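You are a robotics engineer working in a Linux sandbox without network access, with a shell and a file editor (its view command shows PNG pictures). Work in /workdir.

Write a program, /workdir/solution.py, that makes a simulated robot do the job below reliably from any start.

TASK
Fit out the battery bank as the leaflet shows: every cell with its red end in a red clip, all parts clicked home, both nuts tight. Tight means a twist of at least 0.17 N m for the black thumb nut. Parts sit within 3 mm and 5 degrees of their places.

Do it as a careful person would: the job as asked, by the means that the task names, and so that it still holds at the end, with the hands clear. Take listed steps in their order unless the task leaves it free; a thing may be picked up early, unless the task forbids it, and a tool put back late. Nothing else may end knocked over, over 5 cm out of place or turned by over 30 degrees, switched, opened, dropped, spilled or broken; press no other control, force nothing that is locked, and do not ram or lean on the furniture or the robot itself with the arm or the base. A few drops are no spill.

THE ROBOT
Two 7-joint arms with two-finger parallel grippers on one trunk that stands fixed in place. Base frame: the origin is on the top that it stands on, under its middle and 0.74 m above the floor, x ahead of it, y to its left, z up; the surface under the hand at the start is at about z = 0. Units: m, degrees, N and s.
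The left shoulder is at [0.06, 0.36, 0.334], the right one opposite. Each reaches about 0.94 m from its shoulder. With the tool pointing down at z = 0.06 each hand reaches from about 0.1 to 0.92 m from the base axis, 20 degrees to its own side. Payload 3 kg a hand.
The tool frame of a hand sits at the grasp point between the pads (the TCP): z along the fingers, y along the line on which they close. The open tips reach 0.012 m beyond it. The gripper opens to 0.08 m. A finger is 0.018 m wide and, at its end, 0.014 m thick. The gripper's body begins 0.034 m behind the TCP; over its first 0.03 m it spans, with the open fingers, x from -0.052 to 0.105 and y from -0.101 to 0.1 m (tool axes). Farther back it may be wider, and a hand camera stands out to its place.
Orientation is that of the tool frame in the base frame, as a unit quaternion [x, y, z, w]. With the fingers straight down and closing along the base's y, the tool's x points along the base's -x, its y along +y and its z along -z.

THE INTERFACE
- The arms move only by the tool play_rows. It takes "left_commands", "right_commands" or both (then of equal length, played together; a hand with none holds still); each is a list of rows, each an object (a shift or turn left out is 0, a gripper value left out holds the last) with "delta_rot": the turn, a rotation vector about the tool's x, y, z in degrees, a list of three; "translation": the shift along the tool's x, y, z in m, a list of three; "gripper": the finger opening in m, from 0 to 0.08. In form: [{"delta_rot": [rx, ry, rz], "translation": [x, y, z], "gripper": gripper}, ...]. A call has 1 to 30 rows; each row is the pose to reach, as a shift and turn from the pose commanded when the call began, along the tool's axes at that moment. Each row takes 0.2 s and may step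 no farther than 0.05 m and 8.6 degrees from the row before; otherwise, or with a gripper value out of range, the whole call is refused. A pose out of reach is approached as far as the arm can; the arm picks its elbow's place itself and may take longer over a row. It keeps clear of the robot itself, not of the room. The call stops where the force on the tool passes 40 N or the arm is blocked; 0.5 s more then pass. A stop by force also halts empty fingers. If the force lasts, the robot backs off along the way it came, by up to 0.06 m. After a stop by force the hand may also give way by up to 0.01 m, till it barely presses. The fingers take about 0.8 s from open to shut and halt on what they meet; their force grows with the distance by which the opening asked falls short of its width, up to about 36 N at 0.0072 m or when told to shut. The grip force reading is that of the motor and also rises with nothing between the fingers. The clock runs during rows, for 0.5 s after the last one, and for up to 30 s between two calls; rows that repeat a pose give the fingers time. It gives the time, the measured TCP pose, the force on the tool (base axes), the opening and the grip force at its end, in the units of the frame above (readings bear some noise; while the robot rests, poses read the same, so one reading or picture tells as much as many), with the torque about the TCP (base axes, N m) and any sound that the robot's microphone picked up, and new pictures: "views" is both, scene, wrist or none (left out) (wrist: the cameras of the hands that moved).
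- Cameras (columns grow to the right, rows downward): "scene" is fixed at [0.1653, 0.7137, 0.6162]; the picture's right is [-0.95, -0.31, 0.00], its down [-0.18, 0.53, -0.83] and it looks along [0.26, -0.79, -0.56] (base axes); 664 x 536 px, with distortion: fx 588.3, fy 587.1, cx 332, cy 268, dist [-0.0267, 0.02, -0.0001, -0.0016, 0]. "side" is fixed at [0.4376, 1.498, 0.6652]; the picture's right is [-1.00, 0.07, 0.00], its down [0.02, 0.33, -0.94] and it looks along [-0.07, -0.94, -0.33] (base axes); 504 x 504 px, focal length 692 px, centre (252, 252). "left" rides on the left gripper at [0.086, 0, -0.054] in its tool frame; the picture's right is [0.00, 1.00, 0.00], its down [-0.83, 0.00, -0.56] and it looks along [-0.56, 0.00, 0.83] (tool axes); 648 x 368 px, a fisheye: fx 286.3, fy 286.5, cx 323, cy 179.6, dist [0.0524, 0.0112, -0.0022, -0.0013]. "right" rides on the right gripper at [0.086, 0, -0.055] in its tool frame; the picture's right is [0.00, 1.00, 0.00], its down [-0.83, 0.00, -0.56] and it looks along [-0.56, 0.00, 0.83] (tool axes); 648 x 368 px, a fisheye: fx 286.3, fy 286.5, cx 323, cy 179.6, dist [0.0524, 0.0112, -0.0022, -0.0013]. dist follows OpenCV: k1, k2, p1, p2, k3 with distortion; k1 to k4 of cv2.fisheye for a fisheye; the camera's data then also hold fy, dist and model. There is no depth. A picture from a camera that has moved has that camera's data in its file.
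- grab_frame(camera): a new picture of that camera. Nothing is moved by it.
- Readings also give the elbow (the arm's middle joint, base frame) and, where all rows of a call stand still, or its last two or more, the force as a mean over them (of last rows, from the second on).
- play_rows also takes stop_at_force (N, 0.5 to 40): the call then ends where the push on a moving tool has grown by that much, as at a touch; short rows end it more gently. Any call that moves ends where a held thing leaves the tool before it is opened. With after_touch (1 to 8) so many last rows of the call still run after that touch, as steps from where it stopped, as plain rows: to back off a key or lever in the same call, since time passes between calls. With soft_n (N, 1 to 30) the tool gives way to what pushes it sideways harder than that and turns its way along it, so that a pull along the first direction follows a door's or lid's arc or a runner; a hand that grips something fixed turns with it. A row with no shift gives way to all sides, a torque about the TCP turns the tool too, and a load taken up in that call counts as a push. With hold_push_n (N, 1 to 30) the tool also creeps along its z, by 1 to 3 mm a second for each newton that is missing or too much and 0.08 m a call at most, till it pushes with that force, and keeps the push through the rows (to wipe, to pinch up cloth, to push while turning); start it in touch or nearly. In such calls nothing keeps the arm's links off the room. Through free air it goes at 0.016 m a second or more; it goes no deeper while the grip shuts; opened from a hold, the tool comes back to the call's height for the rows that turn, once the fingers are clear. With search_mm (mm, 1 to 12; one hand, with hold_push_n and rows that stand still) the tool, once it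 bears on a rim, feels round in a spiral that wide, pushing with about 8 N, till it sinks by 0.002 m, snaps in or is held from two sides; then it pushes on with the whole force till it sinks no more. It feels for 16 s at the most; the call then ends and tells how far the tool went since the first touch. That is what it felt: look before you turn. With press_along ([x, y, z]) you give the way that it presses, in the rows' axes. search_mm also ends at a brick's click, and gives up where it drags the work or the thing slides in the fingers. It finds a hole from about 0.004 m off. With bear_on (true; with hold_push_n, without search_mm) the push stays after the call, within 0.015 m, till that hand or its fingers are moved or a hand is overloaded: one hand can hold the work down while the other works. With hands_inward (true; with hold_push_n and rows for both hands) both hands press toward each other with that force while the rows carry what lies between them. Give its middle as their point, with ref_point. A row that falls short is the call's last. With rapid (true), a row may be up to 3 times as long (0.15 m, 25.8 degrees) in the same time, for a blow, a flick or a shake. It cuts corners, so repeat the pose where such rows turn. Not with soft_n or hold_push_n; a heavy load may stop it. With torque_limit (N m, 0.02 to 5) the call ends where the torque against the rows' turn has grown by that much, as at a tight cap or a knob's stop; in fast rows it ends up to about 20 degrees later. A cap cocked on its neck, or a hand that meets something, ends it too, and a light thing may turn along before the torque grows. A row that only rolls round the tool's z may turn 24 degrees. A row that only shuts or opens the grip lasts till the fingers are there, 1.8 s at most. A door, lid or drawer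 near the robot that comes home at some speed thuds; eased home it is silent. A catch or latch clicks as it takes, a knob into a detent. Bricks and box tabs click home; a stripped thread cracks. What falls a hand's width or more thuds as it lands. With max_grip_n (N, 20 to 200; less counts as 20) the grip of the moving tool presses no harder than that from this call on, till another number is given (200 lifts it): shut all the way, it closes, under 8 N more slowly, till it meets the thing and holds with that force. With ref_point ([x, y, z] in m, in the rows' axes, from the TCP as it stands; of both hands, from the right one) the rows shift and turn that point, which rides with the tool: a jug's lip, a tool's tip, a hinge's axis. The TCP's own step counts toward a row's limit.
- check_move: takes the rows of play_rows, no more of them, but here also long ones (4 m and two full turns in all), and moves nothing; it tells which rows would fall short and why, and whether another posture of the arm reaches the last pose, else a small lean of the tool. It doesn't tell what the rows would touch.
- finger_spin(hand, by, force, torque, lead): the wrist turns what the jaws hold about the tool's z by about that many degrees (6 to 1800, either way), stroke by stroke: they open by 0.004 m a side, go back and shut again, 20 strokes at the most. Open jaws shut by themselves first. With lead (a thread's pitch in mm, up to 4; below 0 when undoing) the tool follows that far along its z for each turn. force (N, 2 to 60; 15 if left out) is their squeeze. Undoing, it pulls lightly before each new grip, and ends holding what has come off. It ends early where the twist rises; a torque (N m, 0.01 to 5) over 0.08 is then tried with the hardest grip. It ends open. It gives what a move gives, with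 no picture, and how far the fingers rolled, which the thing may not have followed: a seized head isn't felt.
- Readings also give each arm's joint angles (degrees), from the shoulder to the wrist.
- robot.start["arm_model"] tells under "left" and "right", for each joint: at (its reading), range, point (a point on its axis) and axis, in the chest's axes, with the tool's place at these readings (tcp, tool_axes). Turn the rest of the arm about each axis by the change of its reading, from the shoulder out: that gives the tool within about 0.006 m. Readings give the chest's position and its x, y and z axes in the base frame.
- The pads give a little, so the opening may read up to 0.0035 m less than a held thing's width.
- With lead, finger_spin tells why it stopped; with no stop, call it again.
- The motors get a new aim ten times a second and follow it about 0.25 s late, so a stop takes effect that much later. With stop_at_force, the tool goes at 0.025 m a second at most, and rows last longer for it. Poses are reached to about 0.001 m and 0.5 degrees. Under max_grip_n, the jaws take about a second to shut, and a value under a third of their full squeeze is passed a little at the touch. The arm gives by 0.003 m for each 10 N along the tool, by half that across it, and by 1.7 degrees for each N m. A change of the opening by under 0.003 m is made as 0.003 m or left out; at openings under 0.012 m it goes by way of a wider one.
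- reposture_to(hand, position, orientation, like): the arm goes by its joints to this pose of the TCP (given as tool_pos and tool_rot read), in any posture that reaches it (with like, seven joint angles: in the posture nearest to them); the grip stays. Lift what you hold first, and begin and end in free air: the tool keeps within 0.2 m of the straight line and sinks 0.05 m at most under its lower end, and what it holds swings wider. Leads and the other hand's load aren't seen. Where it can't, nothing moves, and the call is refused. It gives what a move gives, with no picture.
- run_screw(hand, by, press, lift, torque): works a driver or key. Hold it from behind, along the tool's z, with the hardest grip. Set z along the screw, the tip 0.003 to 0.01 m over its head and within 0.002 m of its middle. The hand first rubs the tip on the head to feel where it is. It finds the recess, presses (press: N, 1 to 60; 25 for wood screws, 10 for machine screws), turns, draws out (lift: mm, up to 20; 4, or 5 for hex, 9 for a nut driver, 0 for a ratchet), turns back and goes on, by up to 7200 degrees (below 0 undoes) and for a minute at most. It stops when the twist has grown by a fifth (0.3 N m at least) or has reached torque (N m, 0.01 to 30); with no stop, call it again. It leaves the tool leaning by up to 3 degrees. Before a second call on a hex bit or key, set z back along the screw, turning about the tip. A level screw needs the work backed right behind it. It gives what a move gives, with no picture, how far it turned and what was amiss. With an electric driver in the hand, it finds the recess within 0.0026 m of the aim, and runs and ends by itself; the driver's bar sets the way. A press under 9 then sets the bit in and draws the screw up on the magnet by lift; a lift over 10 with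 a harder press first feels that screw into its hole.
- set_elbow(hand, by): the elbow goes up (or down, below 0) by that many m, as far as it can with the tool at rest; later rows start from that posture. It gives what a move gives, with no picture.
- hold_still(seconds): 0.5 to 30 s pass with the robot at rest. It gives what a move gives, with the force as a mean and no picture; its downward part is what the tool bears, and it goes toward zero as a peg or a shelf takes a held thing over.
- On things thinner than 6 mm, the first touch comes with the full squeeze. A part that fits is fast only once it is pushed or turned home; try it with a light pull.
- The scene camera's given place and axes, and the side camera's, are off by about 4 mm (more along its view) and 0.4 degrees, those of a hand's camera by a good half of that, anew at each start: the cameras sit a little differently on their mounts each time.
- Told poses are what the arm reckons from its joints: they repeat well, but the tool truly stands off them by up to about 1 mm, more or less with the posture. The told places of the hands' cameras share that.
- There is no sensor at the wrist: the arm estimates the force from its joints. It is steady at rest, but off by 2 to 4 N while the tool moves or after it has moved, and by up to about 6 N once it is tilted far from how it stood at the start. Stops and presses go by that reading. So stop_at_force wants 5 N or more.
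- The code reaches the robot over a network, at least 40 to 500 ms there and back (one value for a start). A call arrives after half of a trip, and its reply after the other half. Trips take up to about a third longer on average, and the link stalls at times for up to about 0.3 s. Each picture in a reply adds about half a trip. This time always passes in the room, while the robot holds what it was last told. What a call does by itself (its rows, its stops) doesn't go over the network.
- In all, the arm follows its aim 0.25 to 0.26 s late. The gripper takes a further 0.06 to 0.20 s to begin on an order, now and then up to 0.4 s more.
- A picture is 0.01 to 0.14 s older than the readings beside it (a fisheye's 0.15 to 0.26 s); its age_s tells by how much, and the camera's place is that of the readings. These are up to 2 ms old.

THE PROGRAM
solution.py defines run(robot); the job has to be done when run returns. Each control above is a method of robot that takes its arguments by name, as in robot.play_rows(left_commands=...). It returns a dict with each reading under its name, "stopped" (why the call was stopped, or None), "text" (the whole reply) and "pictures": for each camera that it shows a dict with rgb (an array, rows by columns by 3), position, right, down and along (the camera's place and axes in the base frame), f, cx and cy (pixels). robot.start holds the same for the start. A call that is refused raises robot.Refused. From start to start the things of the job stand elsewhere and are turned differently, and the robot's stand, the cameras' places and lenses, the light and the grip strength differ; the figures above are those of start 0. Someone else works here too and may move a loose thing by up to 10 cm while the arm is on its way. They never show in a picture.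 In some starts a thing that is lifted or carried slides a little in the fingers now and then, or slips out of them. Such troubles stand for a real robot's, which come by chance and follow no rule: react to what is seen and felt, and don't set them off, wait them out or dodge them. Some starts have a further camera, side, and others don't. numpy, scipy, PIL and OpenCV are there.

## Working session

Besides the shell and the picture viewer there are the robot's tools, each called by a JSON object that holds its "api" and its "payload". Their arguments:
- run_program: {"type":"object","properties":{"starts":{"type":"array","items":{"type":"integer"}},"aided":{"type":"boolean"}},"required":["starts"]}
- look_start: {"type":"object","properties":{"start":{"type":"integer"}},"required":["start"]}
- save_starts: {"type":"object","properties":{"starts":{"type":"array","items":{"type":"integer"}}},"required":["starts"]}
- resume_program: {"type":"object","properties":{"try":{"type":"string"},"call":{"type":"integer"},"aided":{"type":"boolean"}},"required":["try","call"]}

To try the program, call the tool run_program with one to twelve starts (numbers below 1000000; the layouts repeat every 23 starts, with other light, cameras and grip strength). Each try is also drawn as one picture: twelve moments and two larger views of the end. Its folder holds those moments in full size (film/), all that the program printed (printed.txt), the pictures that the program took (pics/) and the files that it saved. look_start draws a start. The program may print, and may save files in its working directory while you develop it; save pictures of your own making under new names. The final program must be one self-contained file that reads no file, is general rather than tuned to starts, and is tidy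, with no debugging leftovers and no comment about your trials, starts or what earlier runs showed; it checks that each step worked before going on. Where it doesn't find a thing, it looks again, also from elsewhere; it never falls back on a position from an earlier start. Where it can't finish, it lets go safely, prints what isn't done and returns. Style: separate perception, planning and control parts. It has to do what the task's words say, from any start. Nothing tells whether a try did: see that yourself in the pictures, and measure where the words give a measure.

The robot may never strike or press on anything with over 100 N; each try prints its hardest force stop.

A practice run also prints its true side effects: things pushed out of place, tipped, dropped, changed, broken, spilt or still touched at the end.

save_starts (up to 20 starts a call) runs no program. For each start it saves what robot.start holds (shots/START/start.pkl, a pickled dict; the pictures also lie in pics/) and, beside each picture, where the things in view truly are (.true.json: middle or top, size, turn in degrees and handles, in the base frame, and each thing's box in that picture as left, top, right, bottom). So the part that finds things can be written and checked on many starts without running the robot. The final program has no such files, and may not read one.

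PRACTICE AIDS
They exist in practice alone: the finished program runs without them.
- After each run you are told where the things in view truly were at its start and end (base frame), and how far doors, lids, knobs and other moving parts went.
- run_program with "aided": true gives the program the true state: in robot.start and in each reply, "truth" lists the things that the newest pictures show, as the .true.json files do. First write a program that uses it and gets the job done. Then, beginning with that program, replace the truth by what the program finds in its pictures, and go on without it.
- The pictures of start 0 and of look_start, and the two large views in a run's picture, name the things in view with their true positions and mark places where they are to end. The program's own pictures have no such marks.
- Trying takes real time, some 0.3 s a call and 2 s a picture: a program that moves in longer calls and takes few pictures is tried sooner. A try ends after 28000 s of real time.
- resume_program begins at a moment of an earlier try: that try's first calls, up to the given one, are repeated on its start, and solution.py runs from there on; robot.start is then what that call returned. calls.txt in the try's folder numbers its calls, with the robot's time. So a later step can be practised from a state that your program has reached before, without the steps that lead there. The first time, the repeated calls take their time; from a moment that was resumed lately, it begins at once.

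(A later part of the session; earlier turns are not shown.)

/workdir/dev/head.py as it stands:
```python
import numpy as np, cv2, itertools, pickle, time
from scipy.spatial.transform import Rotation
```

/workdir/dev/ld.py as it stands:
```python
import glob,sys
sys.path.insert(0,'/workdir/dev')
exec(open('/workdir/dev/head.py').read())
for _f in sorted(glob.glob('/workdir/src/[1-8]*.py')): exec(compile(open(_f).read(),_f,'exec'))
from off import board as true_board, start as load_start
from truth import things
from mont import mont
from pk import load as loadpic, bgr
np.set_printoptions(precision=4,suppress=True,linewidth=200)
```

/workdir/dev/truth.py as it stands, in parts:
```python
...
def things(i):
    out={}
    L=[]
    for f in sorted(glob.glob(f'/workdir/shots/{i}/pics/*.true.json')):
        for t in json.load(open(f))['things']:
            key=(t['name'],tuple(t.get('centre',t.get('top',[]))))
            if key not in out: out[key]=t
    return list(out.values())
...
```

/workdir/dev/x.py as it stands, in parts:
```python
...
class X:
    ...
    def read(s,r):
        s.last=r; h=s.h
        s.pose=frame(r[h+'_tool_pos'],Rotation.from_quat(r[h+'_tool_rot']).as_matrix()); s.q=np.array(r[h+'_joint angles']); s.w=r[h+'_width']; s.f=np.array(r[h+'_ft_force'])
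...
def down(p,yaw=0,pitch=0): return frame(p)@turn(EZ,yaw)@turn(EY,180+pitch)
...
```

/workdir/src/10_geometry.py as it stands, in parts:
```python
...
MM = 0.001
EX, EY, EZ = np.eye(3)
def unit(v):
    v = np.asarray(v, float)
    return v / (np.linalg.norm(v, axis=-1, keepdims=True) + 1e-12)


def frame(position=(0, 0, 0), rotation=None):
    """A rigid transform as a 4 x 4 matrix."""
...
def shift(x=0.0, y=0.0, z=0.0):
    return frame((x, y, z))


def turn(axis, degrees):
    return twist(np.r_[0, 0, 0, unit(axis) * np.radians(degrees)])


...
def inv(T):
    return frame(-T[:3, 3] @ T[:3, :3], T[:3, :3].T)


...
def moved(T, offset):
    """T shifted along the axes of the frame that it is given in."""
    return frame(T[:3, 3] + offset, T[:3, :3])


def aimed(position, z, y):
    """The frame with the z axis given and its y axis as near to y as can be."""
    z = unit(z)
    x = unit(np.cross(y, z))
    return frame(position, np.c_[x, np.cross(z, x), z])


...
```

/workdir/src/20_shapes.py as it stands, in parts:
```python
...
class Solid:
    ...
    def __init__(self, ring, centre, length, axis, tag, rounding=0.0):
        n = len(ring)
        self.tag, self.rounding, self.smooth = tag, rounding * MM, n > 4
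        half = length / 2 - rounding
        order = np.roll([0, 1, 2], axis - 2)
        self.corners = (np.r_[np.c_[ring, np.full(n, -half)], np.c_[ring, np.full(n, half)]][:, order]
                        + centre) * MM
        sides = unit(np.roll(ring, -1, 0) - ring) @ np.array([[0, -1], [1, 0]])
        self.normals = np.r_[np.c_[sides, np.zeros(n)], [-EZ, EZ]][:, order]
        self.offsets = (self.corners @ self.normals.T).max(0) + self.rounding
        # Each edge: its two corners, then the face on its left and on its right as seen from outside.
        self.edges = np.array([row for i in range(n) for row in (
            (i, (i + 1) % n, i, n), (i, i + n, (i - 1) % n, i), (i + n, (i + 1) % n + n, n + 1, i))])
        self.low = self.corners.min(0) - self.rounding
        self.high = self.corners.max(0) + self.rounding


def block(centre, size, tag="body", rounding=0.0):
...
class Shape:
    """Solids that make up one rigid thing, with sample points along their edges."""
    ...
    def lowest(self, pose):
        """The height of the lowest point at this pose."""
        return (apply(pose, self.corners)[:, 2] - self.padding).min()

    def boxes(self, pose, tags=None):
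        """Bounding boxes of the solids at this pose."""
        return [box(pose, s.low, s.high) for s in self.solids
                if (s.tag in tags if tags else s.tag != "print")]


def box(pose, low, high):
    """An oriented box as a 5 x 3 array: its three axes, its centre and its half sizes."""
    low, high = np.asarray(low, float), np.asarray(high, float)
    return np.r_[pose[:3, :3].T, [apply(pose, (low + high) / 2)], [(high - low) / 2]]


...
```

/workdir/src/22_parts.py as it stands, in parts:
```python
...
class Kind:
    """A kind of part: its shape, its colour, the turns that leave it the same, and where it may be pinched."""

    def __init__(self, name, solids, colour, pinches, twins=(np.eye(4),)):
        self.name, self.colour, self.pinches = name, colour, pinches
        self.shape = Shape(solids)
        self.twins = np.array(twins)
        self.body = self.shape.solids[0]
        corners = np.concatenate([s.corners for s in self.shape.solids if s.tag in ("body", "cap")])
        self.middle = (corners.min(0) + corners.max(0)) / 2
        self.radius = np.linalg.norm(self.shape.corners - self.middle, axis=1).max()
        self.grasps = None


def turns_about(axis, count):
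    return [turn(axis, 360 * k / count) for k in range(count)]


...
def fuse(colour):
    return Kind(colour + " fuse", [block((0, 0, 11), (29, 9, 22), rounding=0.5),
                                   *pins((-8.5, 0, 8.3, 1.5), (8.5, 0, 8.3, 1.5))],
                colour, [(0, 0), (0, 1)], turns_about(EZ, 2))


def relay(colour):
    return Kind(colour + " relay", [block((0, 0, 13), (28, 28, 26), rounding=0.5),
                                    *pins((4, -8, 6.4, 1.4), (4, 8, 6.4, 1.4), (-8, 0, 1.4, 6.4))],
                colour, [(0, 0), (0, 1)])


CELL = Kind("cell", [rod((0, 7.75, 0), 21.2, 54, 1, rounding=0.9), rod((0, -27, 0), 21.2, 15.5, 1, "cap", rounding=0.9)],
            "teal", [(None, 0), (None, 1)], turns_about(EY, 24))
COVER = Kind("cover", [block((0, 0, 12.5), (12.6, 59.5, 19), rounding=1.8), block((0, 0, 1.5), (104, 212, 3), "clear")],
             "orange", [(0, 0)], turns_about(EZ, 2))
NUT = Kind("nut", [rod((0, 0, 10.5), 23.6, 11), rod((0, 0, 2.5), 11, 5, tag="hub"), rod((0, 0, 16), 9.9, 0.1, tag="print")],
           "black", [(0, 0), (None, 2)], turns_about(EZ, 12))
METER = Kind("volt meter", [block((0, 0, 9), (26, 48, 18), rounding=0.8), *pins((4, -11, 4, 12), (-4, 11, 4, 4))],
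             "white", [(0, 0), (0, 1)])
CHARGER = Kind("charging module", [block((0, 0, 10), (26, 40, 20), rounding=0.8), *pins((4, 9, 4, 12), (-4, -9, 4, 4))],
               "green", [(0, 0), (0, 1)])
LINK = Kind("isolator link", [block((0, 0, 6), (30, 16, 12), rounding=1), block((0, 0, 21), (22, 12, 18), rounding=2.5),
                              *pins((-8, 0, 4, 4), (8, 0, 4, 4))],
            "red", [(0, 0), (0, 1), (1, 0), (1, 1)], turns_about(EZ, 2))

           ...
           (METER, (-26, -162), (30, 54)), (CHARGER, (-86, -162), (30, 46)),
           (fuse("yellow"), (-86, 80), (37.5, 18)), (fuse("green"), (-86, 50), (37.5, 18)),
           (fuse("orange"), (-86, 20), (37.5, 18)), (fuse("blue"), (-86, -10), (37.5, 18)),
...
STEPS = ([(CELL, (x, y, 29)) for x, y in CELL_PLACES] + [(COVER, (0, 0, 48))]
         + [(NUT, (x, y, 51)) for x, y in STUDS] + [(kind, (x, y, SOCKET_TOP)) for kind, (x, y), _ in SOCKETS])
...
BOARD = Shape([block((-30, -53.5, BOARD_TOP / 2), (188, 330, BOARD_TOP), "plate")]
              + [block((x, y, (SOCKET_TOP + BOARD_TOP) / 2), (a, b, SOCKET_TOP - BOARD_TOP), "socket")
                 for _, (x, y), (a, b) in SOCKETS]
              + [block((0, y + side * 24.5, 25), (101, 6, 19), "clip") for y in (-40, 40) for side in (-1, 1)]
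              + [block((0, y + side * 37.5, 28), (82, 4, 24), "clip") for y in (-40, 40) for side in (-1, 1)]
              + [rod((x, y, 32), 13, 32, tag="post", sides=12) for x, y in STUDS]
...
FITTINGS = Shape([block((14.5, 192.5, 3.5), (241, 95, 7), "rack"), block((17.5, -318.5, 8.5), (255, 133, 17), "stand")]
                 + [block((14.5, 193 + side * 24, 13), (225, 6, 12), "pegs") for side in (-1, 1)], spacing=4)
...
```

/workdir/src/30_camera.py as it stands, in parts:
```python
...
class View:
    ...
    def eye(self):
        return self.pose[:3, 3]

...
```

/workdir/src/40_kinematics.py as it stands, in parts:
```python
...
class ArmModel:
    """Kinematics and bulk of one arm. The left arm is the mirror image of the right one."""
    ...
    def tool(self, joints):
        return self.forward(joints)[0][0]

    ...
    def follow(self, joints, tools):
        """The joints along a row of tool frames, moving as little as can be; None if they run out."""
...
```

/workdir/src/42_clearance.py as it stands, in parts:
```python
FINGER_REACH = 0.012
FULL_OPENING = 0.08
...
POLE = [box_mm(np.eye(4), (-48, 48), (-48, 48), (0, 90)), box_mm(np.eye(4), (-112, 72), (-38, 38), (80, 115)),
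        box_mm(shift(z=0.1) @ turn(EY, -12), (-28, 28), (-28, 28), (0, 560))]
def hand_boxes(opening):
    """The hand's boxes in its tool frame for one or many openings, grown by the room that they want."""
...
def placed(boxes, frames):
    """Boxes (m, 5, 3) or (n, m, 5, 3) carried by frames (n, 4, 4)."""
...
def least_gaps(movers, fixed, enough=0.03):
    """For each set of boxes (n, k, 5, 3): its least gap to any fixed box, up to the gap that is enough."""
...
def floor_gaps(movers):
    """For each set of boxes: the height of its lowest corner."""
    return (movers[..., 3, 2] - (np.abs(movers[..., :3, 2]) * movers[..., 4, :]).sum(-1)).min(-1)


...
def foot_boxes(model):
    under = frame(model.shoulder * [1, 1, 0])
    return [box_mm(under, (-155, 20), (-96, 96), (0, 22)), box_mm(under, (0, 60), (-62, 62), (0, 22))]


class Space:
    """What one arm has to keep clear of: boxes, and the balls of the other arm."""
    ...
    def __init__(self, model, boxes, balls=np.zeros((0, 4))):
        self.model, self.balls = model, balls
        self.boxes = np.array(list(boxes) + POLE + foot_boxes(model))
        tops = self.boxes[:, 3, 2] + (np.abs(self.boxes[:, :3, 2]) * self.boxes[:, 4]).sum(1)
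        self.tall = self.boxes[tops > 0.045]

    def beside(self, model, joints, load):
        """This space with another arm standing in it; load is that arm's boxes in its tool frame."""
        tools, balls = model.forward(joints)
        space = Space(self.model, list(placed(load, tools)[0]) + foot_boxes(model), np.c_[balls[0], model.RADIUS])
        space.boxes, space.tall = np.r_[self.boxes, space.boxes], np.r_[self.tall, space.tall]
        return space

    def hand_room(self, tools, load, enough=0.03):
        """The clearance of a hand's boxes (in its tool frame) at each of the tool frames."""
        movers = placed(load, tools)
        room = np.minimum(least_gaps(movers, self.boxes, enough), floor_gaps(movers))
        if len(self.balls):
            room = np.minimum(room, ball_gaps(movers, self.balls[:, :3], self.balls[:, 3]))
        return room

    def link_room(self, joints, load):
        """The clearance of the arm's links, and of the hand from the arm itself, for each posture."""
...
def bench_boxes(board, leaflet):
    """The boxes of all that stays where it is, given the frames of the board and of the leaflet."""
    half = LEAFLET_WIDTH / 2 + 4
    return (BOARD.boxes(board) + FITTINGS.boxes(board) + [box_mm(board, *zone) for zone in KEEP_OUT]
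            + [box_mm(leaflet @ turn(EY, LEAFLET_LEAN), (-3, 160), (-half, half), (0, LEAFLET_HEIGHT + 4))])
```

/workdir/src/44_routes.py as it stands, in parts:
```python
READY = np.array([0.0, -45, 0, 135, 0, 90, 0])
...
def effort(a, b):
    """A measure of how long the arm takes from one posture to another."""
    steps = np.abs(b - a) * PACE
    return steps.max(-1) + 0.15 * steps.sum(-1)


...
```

```bash
cd /workdir
python - <<'E'
import re
p='/workdir/src/22_parts.py'; s=open(p).read()
s=s.replace('''    """A kind of part: its shape, its colour, the turns that leave it the same, and where it may be pinched."""

    def __init__(self, name, solids, colour, pinches, twins=(np.eye(4),)):
        self.name, self.colour, self.pinches = name, colour, pinches
        self.shape = Shape(solids)
''','''    """A kind of part: its shape, its colour and the turns that leave it the same.

    Each pinch is a closing axis with the middle and size of the box whose two faces the pads may touch.
    """

    def __init__(self, name, solids, colour, pinches=None, twins=(np.eye(4),)):
        self.name, self.colour = name, colour
        self.shape = Shape(solids)
        self.pinches = pinches or [(axis, (s.low + s.high) / 2 / MM, (s.high - s.low) / MM)
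                                   for s in solids if s.tag == "body" for axis in (0, 1)]
''')
s=s.replace('colour, [(0, 0), (0, 1)], turns_about(EZ, 2))','colour, twins=turns_about(EZ, 2))').replace('colour, [(0, 0), (0, 1)])','colour)')
s=s.replace('"teal", [(None, 0), (None, 1)], turns','"teal", [(0, (0, 0, 0), (21.2, 66, 2)), (1, (0, 0, 0), (13, 69.5, 13))], turns')
s=s.replace('"orange", [(0, 0)], turns','"orange", [(0, (0, 0, 12.5), (12.6, 18, 19))], turns')
s=s.replace('"black", [(0, 0), (None, 2)], turns','"black", [(0, (0, 0, 10.5), (23.6, 2, 11)), (2, (0, 0, 8), (11, 11, 16))], turns')
s=s.replace('"white", [(0, 0), (0, 1)])','"white")').replace('"green", [(0, 0), (0, 1)])','"green")').replace('"red", [(0, 0), (0, 1), (1, 0), (1, 1)], turns_about(EZ, 2))','"red", twins=turns_about(EZ, 2))')
s=s.replace("        self.grasps = None\n","")
open(p,'w').write(s)
p='/workdir/src/20_shapes.py'; s=open(p).read()
s=s.replace('''        """Bounding boxes of the solids at this pose."""
        return [box(pose, s.low, s.high) for s in self.solids
''','''        """Boxes that stand for the solids at this pose."""
        return [box(pose, s.low + s.slack, s.high - s.slack) for s in self.solids
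''').replace('''        self.high = self.corners.max(0) + self.rounding
''','''        self.high = self.corners.max(0) + self.rounding
        self.slack = (self.high - self.low) * 0.04 * self.smooth * (np.arange(3) != axis)
''')
open(p,'w').write(s)
E
cat > src/46_grasps.py <<'E'
# ======================================================================================
# Planning: grasps
# ======================================================================================

class Grasps:
    """Ways to pinch a part: tool frames in the part's frame, with the width and the weakness of each.

    Grasps of one family differ only in how deep and how far to the side they take the part.
    """

    BITES = (4, 5.5, 7.5, 10, 13, 17)

    def __init__(self, frames, widths, costs, families):
        self.frames, self.widths = np.reshape(frames, (-1, 4, 4)), np.array(widths)
        self.costs, self.families = np.array(costs), np.array(families)

    def __getitem__(self, chosen):
        return Grasps(self.frames[chosen], self.widths[chosen], self.costs[chosen], self.families[chosen])

    @staticmethod
    @functools.cache
    def of(kind):
        rows = []
        twins = kind.twins if len(kind.twins) > 2 else kind.twins[:1]
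        for number, (axis, middle, size) in enumerate(kind.pinches):
            half, closing = np.array(size) / 2, np.eye(3)[axis]
            repeats = [t for t in twins if abs(closing @ t[:3, :3] @ closing) < 0.999 or t is twins[0]] or twins[:1]
            for angle, side in itertools.product(range(0, 360, 15), (1, -1)):
                ahead = turn(closing, angle)[:3, :3] @ np.roll(closing, 1)
                across = np.cross(closing, ahead)
                for aside in (0, -6, 6, -13, 13, -22, 22):
                    if abs(aside) > max(np.abs(across) @ half - 7, 0):
                        continue
                    ends = (np.array([-half, half]) - aside * across) / np.where(np.abs(ahead) < 1e-9, 1e-9, ahead)
                    enter, leave = ends.min(0).max(), ends.max(0).min()
                    for bite in Grasps.BITES:
                        if enter < leave and bite <= leave - enter + 7:
                            point = middle + aside * across + (enter + bite - FINGER_REACH / MM) * ahead
                            cost = abs(aside) / 12 + 0.12 * abs(bite - min(13, leave - enter + 3))
                            rows.append((aimed(point * MM, ahead, side * closing), size[axis] * MM, cost,
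                                         (number * 360 + angle) * 2 + (side > 0)))
        grasps = Grasps(*zip(*rows))
        hands = placed(hand_boxes(grasps.widths + 0.001), grasps.frames)
        grasps = grasps[least_gaps(hands, np.array(kind.shape.boxes(np.eye(4))), 0.001) > 0]
        return Grasps(twins[:, None] @ grasps.frames, np.tile(grasps.widths, len(twins)), np.tile(grasps.costs, len(twins)),
                      (grasps.families + 10000 * np.arange(len(twins))[:, None]).ravel())


def swept(boxes, length):
    """The room that a hand's boxes take while it backs away along its z."""
    boxes = boxes.copy()
    boxes[..., 3, 2] -= length / 2
    boxes[..., 4, 2] += length / 2
    return boxes


def loaded(kind, grasp, width):
    """The boxes of a hand and of the part that it holds, in the tool frame."""
    return np.r_[hand_boxes(width), kind.shape.boxes(inv(grasp))]


def lean_of(tools):
    """The degrees by which tools lean from pointing straight down."""
    return np.degrees(np.arccos(np.clip(-tools[..., 2, 2], -1, 1)))
E
sed -i '/repeats = \[t for t/d' src/46_grasps.py
cat > src/48_plans.py <<'E'
# ======================================================================================
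# Planning: from where a part is to its place
# ======================================================================================

HANDS = ("left", "right")
OTHER = {"left": "right", "right": "left"}


class Hold:
    """One hand's grasp on a part at one spot, and the straight way that the hand comes and goes by."""

    def __init__(self, hand, grasp, width, family=0, cost=0.0, tool=None, opening=None, ways=()):
        self.hand, self.grasp, self.width, self.family, self.cost = hand, grasp, width, family, cost
        self.tool, self.opening, self.ways = tool, opening, ways
        self.way = self.path = None

    @property
    def hover(self):
        return moved(self.tool, self.way)


class Planner:
    """Chooses grasps and postures that bring one part to its place, by way of the other hand if need be."""

    HOVER = 0.05
    PASS_OPENING = 0.011

    def __init__(self, models, boxes, joints, kind, place):
        self.models, self.joints, self.kind, self.place = models, joints, kind, place
        self.alone = {hand: Space(models[hand], boxes) for hand in HANDS}
        self.spaces = {hand: self.alone[hand].beside(models[OTHER[hand]], READY, hand_boxes(FULL_OPENING))
                       for hand in HANDS}
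        self.grasps = Grasps.of(kind)
        self.unreached = set()
        self.seat_holds = self.seats(self.grasps)

    def widest(self, tools, widths, spares, room):
        """For each tool frame: the first of the openings beyond the part's width that has room, else 0."""
        openings = np.zeros(len(tools))
        for spare in spares:
            todo = np.flatnonzero((openings == 0) & (widths + spares[-1] <= FULL_OPENING))
            wide = np.minimum(widths[todo] + spare, FULL_OPENING)
            fits = self.spaces["right"].hand_room(tools[todo], hand_boxes(wide), 0.003, False) > room
            openings[todo[fits]] = wide[fits]
        return openings

    def picks(self, pose):
        """The holds on a part that lies at this pose, best first."""
        tools = pose @ self.grasps.frames
        keep = (lean_of(tools) < 66) & (np.abs(tools[:, 2, 1]) < 0.6)
        keep[keep] = floor_gaps(placed(hand_boxes(self.grasps.widths[keep]), tools[keep])) > 0.0008
        grasps, tools = self.grasps[keep], tools[keep]
        openings = self.widest(tools, grasps.widths, (0.016, 0.010, 0.0065, 0.004), 0.0006)
        costs = (grasps.costs + (lean_of(tools) / 35) ** 2 + 4 * np.abs(tools[:, 2, 1])
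                 + 60 * (0.016 - openings + grasps.widths))
        return [Hold(hand, grasps.frames[k], grasps.widths[k], ("pick", grasps.families[k]), costs[k], tools[k],
                     openings[k], (EZ * self.HOVER, unit(EZ * 0.5 - tools[k, :3, 2]) * self.HOVER))
                for k in np.argsort(costs) if openings[k] for hand in HANDS]

    def seats(self, grasps, hands=HANDS):
        """The holds by which the part can be put in its place, best first."""
        tools = (self.place @ self.kind.twins)[:, None] @ grasps.frames
        lean, slant = lean_of(tools), np.abs(tools[..., 2, 1])
        allowed = (lean < (3 if self.kind is NUT else 38)) & (slant < 0.2) & (slant < slant.min(0) + 0.02)
        if self.kind is CELL and len(grasps.widths) > 1000:
            allowed[1:] = False
        twin, index = np.nonzero(allowed)
        grasps, tools = grasps[index], tools[twin, index]
        openings = self.widest(tools, grasps.widths, (0.010, 0.006, 0.0025), 0.0002)
        off_middle = np.linalg.norm((grasps.frames[:, :3, 3] + 0.006 * grasps.frames[:, :3, 2])[:, :2], axis=1)
        costs = grasps.costs + (lean_of(tools) / 18) ** 2 + 100 * off_middle + 30 * (0.010 - openings + grasps.widths)
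        return [Hold(hand, grasps.frames[k], grasps.widths[k], ("seat", grasps.families[k], twin[k]), costs[k], tools[k],
                     openings[k], (EZ * 0.04,))
                for k in np.argsort(costs) if openings[k] and off_middle[k] < 0.016 for hand in hands]

    def posture_costs(self, hand, postures, room):
        """What speaks against each posture: a long way, joints near their ends, a straight elbow, little room."""
        return (0.25 * effort(self.joints[hand], postures) + 0.15 * effort(READY, postures)
                + 0.12 * np.maximum(16 - self.models[hand].spare(postures), 0)
                + 0.04 * np.maximum(70 - postures[:, 3], 0) + 40 * np.maximum(0.03 - room, 0))

    def straight_path(self, space, hold, load):
        """The cost and the postures of coming to a hold by one of its ways, or None."""
        model = space.model
        postures = model.postures(hold.tool, 1.5, 5)
        postures = postures[postures[:, 3] > 40]
        if not len(postures):
            return None
        postures = postures[np.argsort(self.posture_costs(hold.hand, postures, 1))]
        postures = postures[np.unique(np.geomspace(1, len(postures), 40).round().astype(int)) - 1]
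        room = space.link_room(postures, load)
        costs = self.posture_costs(hold.hand, postures, room)
        order = [k for k in np.argsort(costs) if room[k] > 0.002]
        for way in hold.ways if order else ():
            tools = np.array([moved(hold.tool, way * share) for share in np.linspace(0, 1, 5)])
            if space.hand_room(tools, load).min() < 0:
                continue
            for k in order[:7:3]:
                path = model.follow(postures[k], tools)
                if path is not None and path[:, 3].min() > 36 and space.link_room(path, load).min() > 0:
                    return costs[k], way, path[::-1]
        return None

    def reaches(self, hold):
        """Whether the arm can come to a hold on the bench; the hold then has its path."""
        if hold.tool is None or hold.path is not None:
            return True
        if (hold.hand, hold.family) in self.unreached:
            return False
        space, load = self.spaces[hold.hand], hand_boxes(hold.opening)
        found = self.straight_path(space, hold, load)
        if found and self.kind is NUT and hold.family[0] == "seat":
            rolls = np.tile(found[2][-1], (17, 1))
            rolls[:, 6] = np.linspace(*space.model.limits[6], 17)
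            found = found if space.room(rolls, load).min() > 0 else None
        if not found:
            self.unreached.add((hold.hand, hold.family))
            return False
        hold.cost += 0.4 * found[0]
        hold.way, hold.path = found[1:]
        return True

    def passable(self, giver, frames, widths):
        """For each of the grasps: the clearance of the two hands while it takes the part from the giver."""
        back = inv(giver.grasp)
        coming = placed(swept(hand_boxes(np.minimum(widths + self.PASS_OPENING, FULL_OPENING)), self.HOVER), back @ frames)
        room = least_gaps(coming, hand_boxes(giver.width), 0.006)
        fit = room > 0
        leaving = swept(hand_boxes(min(giver.width + self.PASS_OPENING, FULL_OPENING)), self.HOVER)
        room[fit] = np.minimum(room[fit], least_gaps(placed(hand_boxes(widths[fit]), back @ frames[fit]), leaving, 0.006))
        return room

    def meeting(self, giver, taker):
        """Where two hands pass the part: the giver's and the taker's hold there, with their paths."""
        first, second = (giver, taker) if giver.hand == "left" else (taker, giver)
        a, b = first.grasp[:3, 2], second.grasp[:3, 2]
        if a @ b > 0.9:
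            return None
        own = aimed(self.kind.middle, a + b + 1e-3 * first.grasp[:3, 0], b - a)
        found = []
        for height, ahead, side, roll, yaw, lean in MEETING_SPOTS:
            pose = (shift(ahead, side, height) @ turn(EZ, yaw) @ turn(EX, lean) @ turn(EY, 180 + roll) @ inv(own))
            holds = [Hold(h.hand, h.grasp, h.width, tool=pose @ h.grasp, opening=min(h.width + self.PASS_OPENING, FULL_OPENING),
                          ways=(-(pose @ h.grasp)[:3, 2] * self.HOVER,)) for h in (giver, taker)]
            if any(self.alone[h.hand].hand_room(h.tool[None], loaded(self.kind, h.grasp, h.opening))[0] < 0.025 for h in holds):
                continue
            paths = [self.straight_path(self.spaces[giver.hand], holds[0], hand_boxes(holds[0].opening))]
            if paths[0]:
                space = self.alone[taker.hand].beside(self.models[giver.hand], paths[0][2][-1], np.zeros((0, 5, 3)))
                paths.append(self.straight_path(space, holds[1], hand_boxes(holds[1].opening)))
            if all(paths):
                for hold, (_, hold.way, hold.path) in zip(holds, paths):
                    hold.cost = paths[0][0] + paths[1][0]
                found.append(holds)
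                if len(found) == 3:
                    break
        return min(found, key=lambda holds: holds[0].cost, default=None)

    def direct(self, starts):
        """The best chain in which the hand that has the part puts it in its place."""
        best = None
        for start in starts:
            if best and start.cost > best[0]:
                break
            if (start.hand, start.family) in self.unreached:
                continue
            for seat in self.seats(Grasps(start.grasp, [start.width], [0.0], [start.family[-1]]), [start.hand]):
                if self.reaches(start) and self.reaches(seat) and (not best or start.cost + seat.cost < best[0]):
                    best = start.cost + seat.cost, [start, seat]
        return best

    def passed_on(self, giver):
        """The best seat hold that can take the part from this hold, with the cost of doing so."""
        seats = [s for s in self.seat_holds if s.hand != giver.hand and (s.hand, s.family) not in self.unreached]
        if not seats:
            return None
        room = self.passable(giver, np.array([s.grasp for s in seats]), np.array([s.width for s in seats]))
        costs = np.array([s.cost for s in seats]) + 250 * (0.006 - room)
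        return next(((costs[k], seats[k]) for k in np.argsort(costs) if room[k] > 0.001 and self.reaches(seats[k])), None)

    def chains(self, starts, middles):
        """Chains with one pass from hand to hand, or with two over one of the middle grasps; best first."""
        found, tried = [], 0
        for start in starts:
            if tried > 40 or (found and start.cost > min(found, key=lambda c: c[0])[0] - 1.5):
                break
            inserter = start.hand if middles else OTHER[start.hand]
            if not any(s.hand == inserter and self.reaches(s) for s in self.seat_holds) or not self.reaches(start):
                continue
            tried += 1
            routes = [(start.cost, [start])]
            if middles:
                room = self.passable(start, middles.frames, middles.widths)
                costs = middles.costs + 250 * (0.006 - room)
                order = [k for k in np.argsort(costs) if room[k] > 0.001]
                order = [order[i] for i in np.sort(np.unique(middles.families[order], return_index=True)[1])]
                routes = [(start.cost + costs[k], [start, Hold(OTHER[start.hand], middles.frames[k], middles.widths[k])])
                          for k in order[:14]]
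            for cost, holds in routes:
                last = self.passed_on(holds[-1])
                if last:
                    found.append((cost + last[0], holds + [last[1]]))
            if middles and len(found) > 3:
                break
        return [holds for _, holds in sorted(found, key=lambda c: c[0])]

    def plan(self, starts):
        """The holds from one of these on to the part's place, and the first meeting of the hands, if any."""
        direct = self.direct([s for s in starts if self.may_seat(s)])
        if direct:
            return direct[1], None
        for middles in (None, self.grasps[(self.grasps.costs < 1.3) & (self.grasps.families < 20000)]):
            for holds in self.chains(starts, middles)[:8]:
                meeting = self.meeting(holds[0], holds[1])
                if meeting:
                    return holds, meeting
        return None, None

    def may_seat(self, hold):
        return lean_of(self.place @ self.kind.twins @ hold.grasp).min() < 38


# Spots for passing a part, nearest first: height, x and y (m), then roll, yaw and lean (degrees).
MEETING_SPOTS = sorted(itertools.product((0.19, 0.24, 0.3), (0.38, 0.45), (0.0, -0.1, 0.1), (0, -35, 35, 70, -70), (0, -25, 25), (0, -20, 20)),
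                       key=lambda s: 12 * s[0] + 4 * abs(s[1] - 0.38) + 6 * abs(s[2]) + (abs(s[3]) + 2 * abs(s[4]) + 2 * abs(s[5])) / 80)[:150]
E
python - <<'E'
p='/workdir/src/42_clearance.py'; s=open(p).read()
s=s.replace('''        self.boxes = np.array(list(boxes) + POLE + foot_boxes(model))
''','''        self.boxes = np.array(list(boxes) + POLE + foot_boxes(model))
        self.bench = self.boxes[:len(boxes)]
''').replace('''        space.boxes, space.tall =''','''        space.bench = self.bench
        space.boxes, space.tall =''').replace('''    def hand_room(self, tools, load, enough=0.03):
        """The clearance of a hand's boxes (in its tool frame) at each of the tool frames."""
        movers = placed(load, tools)
        room = np.minimum(least_gaps(movers, self.boxes, enough), floor_gaps(movers))
        if len(self.balls):''','''    def hand_room(self, tools, load, enough=0.03, robot=True):
        """The clearance of a hand's boxes (in its tool frame) at each of the tool frames."""
        movers = placed(load, tools)
        room = np.minimum(least_gaps(movers, self.boxes if robot else self.bench, enough), floor_gaps(movers))
        if robot and len(self.balls):''')
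open(p,'w').write(s)
E
echo "import functools" >> dev/head.py
cat > dev/feas.py <<'E'
exec(open('/workdir/dev/ld.py').read())
KN={k.name:k for k,_ in STEPS}; KN['battery cell']=CELL; KN['cell cover']=COVER; KN['black thumb nut']=NUT
def guess(t):
    k=KN[t['name']]; c=np.array(t['centre']); a=np.radians(t['yaw']); d=np.array([np.cos(a),np.sin(a),0])
    if k is CELL: T=aimed(c,EZ,-d); T[2,3]=max(T[2,3],0.0106); return T
    if k is COVER: return aimed(c*[1,1,0],EZ,d)
    if k is NUT: return frame(c*[1,1,0])
    if k in(METER,CHARGER): T=aimed(c,EZ,np.cross(EZ,d))@shift(z=-k.middle[2]+0.005)
    else: T=aimed(c,d if k is LINK else -d,EZ)@shift(z=-k.middle[2]+0.005)
    if k.shape.lowest(T)<0.003: T[2,3]-=k.shape.lowest(T)
    return T
def study(i):
    s=load_start(i); b=frame(true_board(i)); models={h:ArmModel(s,h) for h in HANDS}
    lf=LEAF.get(i,b@shift(0.255,-0.066))
    loose=[(KN[t['name']],guess(t)) for t in things(i) if t['name'] in KN]
    done=[]; out=[]
    for kind,pl in STEPS:
        place=b@shift(*np.array(pl)*MM); mine=[l for l in loose if l[0] is kind]
        if not mine and kind is NUT: mine=[(NUT,b@shift(0.15,-0.16))]
        t0=time.time(); res='NONE'
        for l in mine:
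            others=[x for x in loose if x is not l]+done
            P=Planner(models,bench_boxes(b,lf)+[bx for k,T in others for bx in k.shape.boxes(T)],{h:READY for h in HANDS},kind,place)
            pk=P.picks(l[1]); holds,meet=P.plan(pk)
            if holds: res=''.join(h.hand[0] for h in (holds if meet else holds[:1]))+'%d/%d'%(lean_of(holds[0].tool),lean_of(holds[-1].tool)); break
            else: res='XXX(p%d,%d s%d)'%(len(pk),sum(P.reaches(h) for h in pk[:400]),sum(P.reaches(h) for h in P.seat_holds[:200]))
        loose=[x for x in loose if x is not (l if mine else None)]; done.append((kind,place))
        out.append('%s:%s[%.0f]'%(kind.name[:3]+kind.name.split()[-1][:1],res,time.time()-t0))
    print(i,' '.join(out),flush=True)
LEAF={}
if __name__=='__main__':
    for k in set(KN.values()): t=time.time(); n=len(Grasps.of(k).widths); print(k.name,n,round(time.time()-t,1),end='; ')
    print()
    for i in map(int,sys.argv[1:]): study(i)
E
OMP_NUM_THREADS=1 python dev/feas.py 0 3 10
```

```text
orange fuse 1092 0.1; yellow fuse 1092 0.1; green fuse 1092 0.1; volt meter 1870 0.1; nut 5616 0.0; charging module 1968 0.1; cover 82 0.0; isolator link 1206 0.1; cell 21600 0.1; black relay 1728 0.1; purple relay 1728 0.1; blue fuse 1092 0.1; 
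0 celc:r0/0[6] celc:l0/0[5] celc:l15/14[3] celc:r0/0[5] celc:l0/0[6] celc:l0/0[3] covc:l0/0[2] nutn:r0/0[44] nutn:r0/0[47] blar:lr15/0[0] purr:rl0/0[1] volm:r0/0[4] cham:l15/15[2] yelf:lrl15/0[1] gref:XXX(p0,0 s195)[2] oraf:rl15/0[1] bluf:lr15/0[1] isol:lrl44/0[1]
3 celc:r0/0[7] celc:r0/0[5] celc:r15/15[3] celc:r0/0[5] celc:r0/0[7] celc:r0/0[5] covc:XXX(p0,0 s162)[2] nutn:r0/0[9] nutn:r0/0[9] blar:rlr0/0[1] purr:rlr0/0[0] volm:r0/0[4] cham:r0/0[6] yelf:rl15/0[0] gref:XXX(p20,0 s125)[1] oraf:rl30/14[0] bluf:XXX(p0,0 s100)[1] isol:rl0/0[0]
10 celc:r0/0[4] celc:r0/0[5] celc:r15/14[3] celc:r0/0[5] celc:r0/0[7] celc:r0/0[5] covc:r0/0[1] nutn:r0/0[23] nutn:r0/0[26] blar:rlr0/0[1] purr:rlr15/0[1] volm:r0/0[6] cham:r0/0[4] yelf:rl15/0[1] gref:rl15/15[0] oraf:rl15/15[1] bluf:rl15/15[1] isol:rlr15/14[2]
```

```bash
cd /workdir && python - <<'E'
p='/workdir/src/46_grasps.py'; s=open(p).read()
s=s.replace('''    """Ways to pinch a part: tool frames in the part's frame, with the width and the weakness of each.

    Grasps of one family differ only in how deep and how far to the side they take the part.
    """
''','''    """Ways to pinch a part: tool frames in the part's frame, with the width and the weakness of each."""
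''').replace('''    def __init__(self, frames, widths, costs, families):
        self.frames, self.widths = np.reshape(frames, (-1, 4, 4)), np.array(widths)
        self.costs, self.families = np.array(costs), np.array(families)
''','''    def __init__(self, frames, widths, costs):
        self.frames, self.widths, self.costs = np.reshape(frames, (-1, 4, 4)), np.array(widths), np.array(costs)
''').replace(", self.families[chosen])",")").replace("for number, (axis, middle, size) in enumerate(kind.pinches):","for axis, middle, size in kind.pinches:")
s=s.replace('''size[axis] * MM, cost,
                                         (number * 360 + angle) * 2 + (side > 0)))''','size[axis] * MM, cost))')
s=s.replace('''np.tile(grasps.costs, len(twins)),
                      (grasps.families + 10000 * np.arange(len(twins))[:, None]).ravel())''','np.tile(grasps.costs, len(twins)))')
s=s.replace('''        twins = kind.twins if len(kind.twins) > 2 else kind.twins[:1]
''','').replace('''        return Grasps(twins[:, None]''','''        twins = kind.twins[:max(len(kind.twins) // 2, 1)]
        return Grasps(twins[:, None]''')
s+='''

def bearing_of(T):
    """A key that is the same for frames that are turned alike."""
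    return tuple(np.round(T[:3, 1:3].ravel() * 12 + 0.1).astype(int))
'''
open(p,'w').write(s)
p='/workdir/src/48_plans.py'; s=open(p).read()
a=s.index('class Hold:'); b=s.index('class Planner')
s=s[:a]+'''class Hold:
    """One hand's grasp on a part at one spot, and the straight way that the hand comes and goes by."""

    def __init__(self, hand, grasp, width, cost=0.0, tool=None, opening=None, ways=(), seats=False):
        self.hand, self.grasp, self.width, self.cost = hand, grasp, width, cost
        self.tool, self.opening, self.ways, self.seats = tool, opening, ways, seats
        self.way = self.path = None

    @property
    def hover(self):
        return moved(self.tool, self.way)

    @functools.cached_property
    def family(self):
        """Holds of one family are so alike that the arm reaches all of them or none."""
        return self.tool is not None and (self.hand, self.seats, bearing_of(self.tool))


'''+s[b:]
s=s.replace("        self.seat_holds = self.seats(self.grasps)\n","")
s=s.replace('grasps.widths[k], ("pick", grasps.families[k]), costs[k], tools[k],\n                     openings[k], (EZ','grasps.widths[k], costs[k], tools[k], openings[k],\n                     (EZ')
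a=s.index('    def seats('); b=s.index('    def posture_costs')
s=s[:a]+'''    def seatings(self, grasps, twins):
        """The ways to put the part in its place with these grasps: grasp number, tool, opening and cost."""
        tools = (self.place @ twins)[:, None] @ grasps.frames
        slant = np.abs(tools[..., 2, 1])
        off_middle = np.linalg.norm((tools[..., :3, 3] + 0.006 * tools[..., :3, 2] - self.place[:3, 3])[..., :2], axis=-1)
        allowed = ((lean_of(tools) < (4 if self.kind is NUT else 38)) & (off_middle < 0.016)
                   & (slant < (0.2 if len(twins) > 1 or self.kind is not CELL else 0.01)) & (slant < slant.min(0) + 0.02))
        index = np.nonzero(allowed)[1]
        grasps, tools = grasps[index], tools[allowed]
        openings = self.widest(tools, grasps.widths, (0.010, 0.006, 0.0025), 0.0002)
        costs = (grasps.costs + (lean_of(tools) / 18) ** 2 + 100 * off_middle[allowed]
                 + 30 * (0.010 - openings + grasps.widths))
        return [(index[k], tools[k], openings[k], costs[k]) for k in np.argsort(costs) if openings[k]]

    def seat(self, hand, grasp, width, tool, opening, cost):
        return Hold(hand, grasp, width, cost, tool, opening, (EZ * self.SEAT_HOVER,), seats=True)

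    @functools.cached_property
    def seat_holds(self):
        return [self.seat(hand, self.grasps.frames[k], self.grasps.widths[k], *rest)
                for k, *rest in self.seatings(self.grasps, self.kind.twins[:1]) for hand in HANDS]

'''+s[b:]
s=s.replace("    HOVER = 0.05\n","    HOVER = 0.05\n    SEAT_HOVER = 0.04\n")
s=s.replace("if (hold.hand, hold.family) in self.unreached:","if hold.family in self.unreached:").replace('hold.family[0] == "seat"','hold.seats').replace("self.unreached.add((hold.hand, hold.family))","self.unreached.add(hold.family)")
a=s.index('    def direct('); b=s.index('    def chains')
s=s[:a]+'''    def direct(self, starts):
        """The best two holds by which the hand that has the part puts it in its place."""
        grasps = Grasps([s.grasp for s in starts], [s.width for s in starts], [s.cost for s in starts])
        found = {}
        for k, *rest in self.seatings(grasps, self.kind.twins):
            start = starts[k]
            seat = self.seat(start.hand, start.grasp, start.width, *rest)
            if found and (len(found) > 7 or rest[-1] > min(cost for cost, _ in found.values()) - 0.3):
                break
            if (start.family, seat.family) not in found and self.reaches(start) and self.reaches(seat):
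                found[start.family, seat.family] = seat.cost + start.cost - grasps.costs[k], [start, seat]
        return min(found.values(), key=lambda c: c[0], default=(0, None))[1]

    def passed_on(self, giver):
        """The best seat hold that can take the part from this hold, with the cost of doing so."""
        seats = [s for s in self.seat_holds if s.hand != giver.hand and s.family not in self.unreached]
        frames = (self.kind.twins[:, None] @ np.reshape([s.grasp for s in seats], (-1, 4, 4))).reshape(-1, 4, 4)
        seats = seats * len(self.kind.twins)
        room = self.passable(giver, frames, np.array([s.width for s in seats]))
        costs = np.array([s.cost for s in seats]) + 250 * (0.006 - room)
        for k in np.argsort(costs):
            if room[k] > 0.001 and self.reaches(seats[k]):
                seat = copy.copy(seats[k])
                seat.grasp = frames[k]
                return costs[k], seat
        return None

'''+s[b:]
s=s.replace('''                order = [k for k in np.argsort(costs) if room[k] > 0.001]
                order = [order[i] for i in np.sort(np.unique(middles.families[order], return_index=True)[1])]
                routes = [(start.cost + costs[k], [start, Hold(OTHER[start.hand], middles.frames[k], middles.widths[k])])
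                          for k in order[:14]]
''','''                best = {bearing_of(middles.frames[k]): k for k in np.argsort(-costs) if room[k] > 0.001}
                routes = [(start.cost + costs[k], [start, Hold(OTHER[start.hand], middles.frames[k], middles.widths[k])])
                          for k in sorted(best.values(), key=costs.__getitem__)[:14]]
''')
a=s.index('        direct = self.direct(['); b=s.index('# Spots for passing')
s=s[:a]+'''        holds = self.direct(starts) if starts else None
        if holds:
            return holds, None
        for middles in (None, self.grasps[self.grasps.costs < 1.3]):
            for holds in self.chains(starts, middles)[:8]:
                meeting = self.meeting(holds[0], holds[1])
                if meeting:
                    return holds, meeting
        return None, None


'''+s[b:]
open(p,'w').write(s)
E
echo "import copy" >> dev/head.py
OMP_NUM_THREADS=1 python dev/feas.py 0 3 10 9
```

```text
orange fuse 1092 0.1; yellow fuse 1092 0.1; green fuse 1092 0.1; volt meter 1870 0.1; nut 2808 0.0; charging module 1968 0.1; cover 82 0.0; isolator link 1206 0.2; cell 10800 0.1; black relay 1728 0.1; purple relay 1728 0.1; blue fuse 1092 0.1; 
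0 celc:r0/0[2] celc:l0/0[2] celc:l15/14[1] celc:r0/0[2] celc:l0/0[3] celc:l0/0[0] covc:l0/0[0] nutn:r0/0[0] nutn:r0/0[0] blar:lr15/0[0] purr:rl0/0[2] volm:r0/0[0] cham:l15/15[0] yelf:lrl15/0[1] gref:XXX(p0,0 s195)[2] oraf:rl15/0[1] bluf:lr15/0[1] isol:lrl44/0[1]
3 celc:r0/0[2] celc:r0/0[2] celc:r15/15[1] celc:r0/0[2] celc:r0/0[2] celc:r0/0[2] covc:XXX(p0,0 s84)[1] nutn:r0/0[0] nutn:r0/0[0] blar:rlr0/0[1] purr:rlr0/0[1] volm:r0/0[0] cham:r0/0[0] yelf:rl15/0[0] gref:XXX(p20,0 s125)[1] oraf:rl30/14[0] bluf:XXX(p0,0 s96)[1] isol:rl0/0[0]
10 celc:r0/0[1] celc:r0/0[2] celc:r15/14[1] celc:r0/0[2] celc:r0/0[2] celc:r0/0[2] covc:r0/0[0] nutn:r0/0[0] nutn:r0/0[0] blar:rlr0/0[1] purr:rlr15/0[1] volm:r0/0[0] cham:r0/0[0] yelf:rl15/0[1] gref:rl15/15[0] oraf:rl15/15[0] bluf:rl15/15[0] isol:rlr15/14[2]
9 celc:r21/15[0] celc:r0/0[2] celc:r15/14[1] celc:r0/0[2] celc:r0/0[3] celc:r0/0[1] covc:r0/0[0] nutn:r0/0[0] nutn:r0/0[0] blar:rlr0/0[1] purr:rlr0/0[1] volm:r0/0[0] cham:r0/0[0] yelf:rlr15/14[1] gref:rl15/0[1] oraf:XXX(p28,0 s36)[1] bluf:rlr15/0[1] isol:XXX(p0,0 s100)[1]
```

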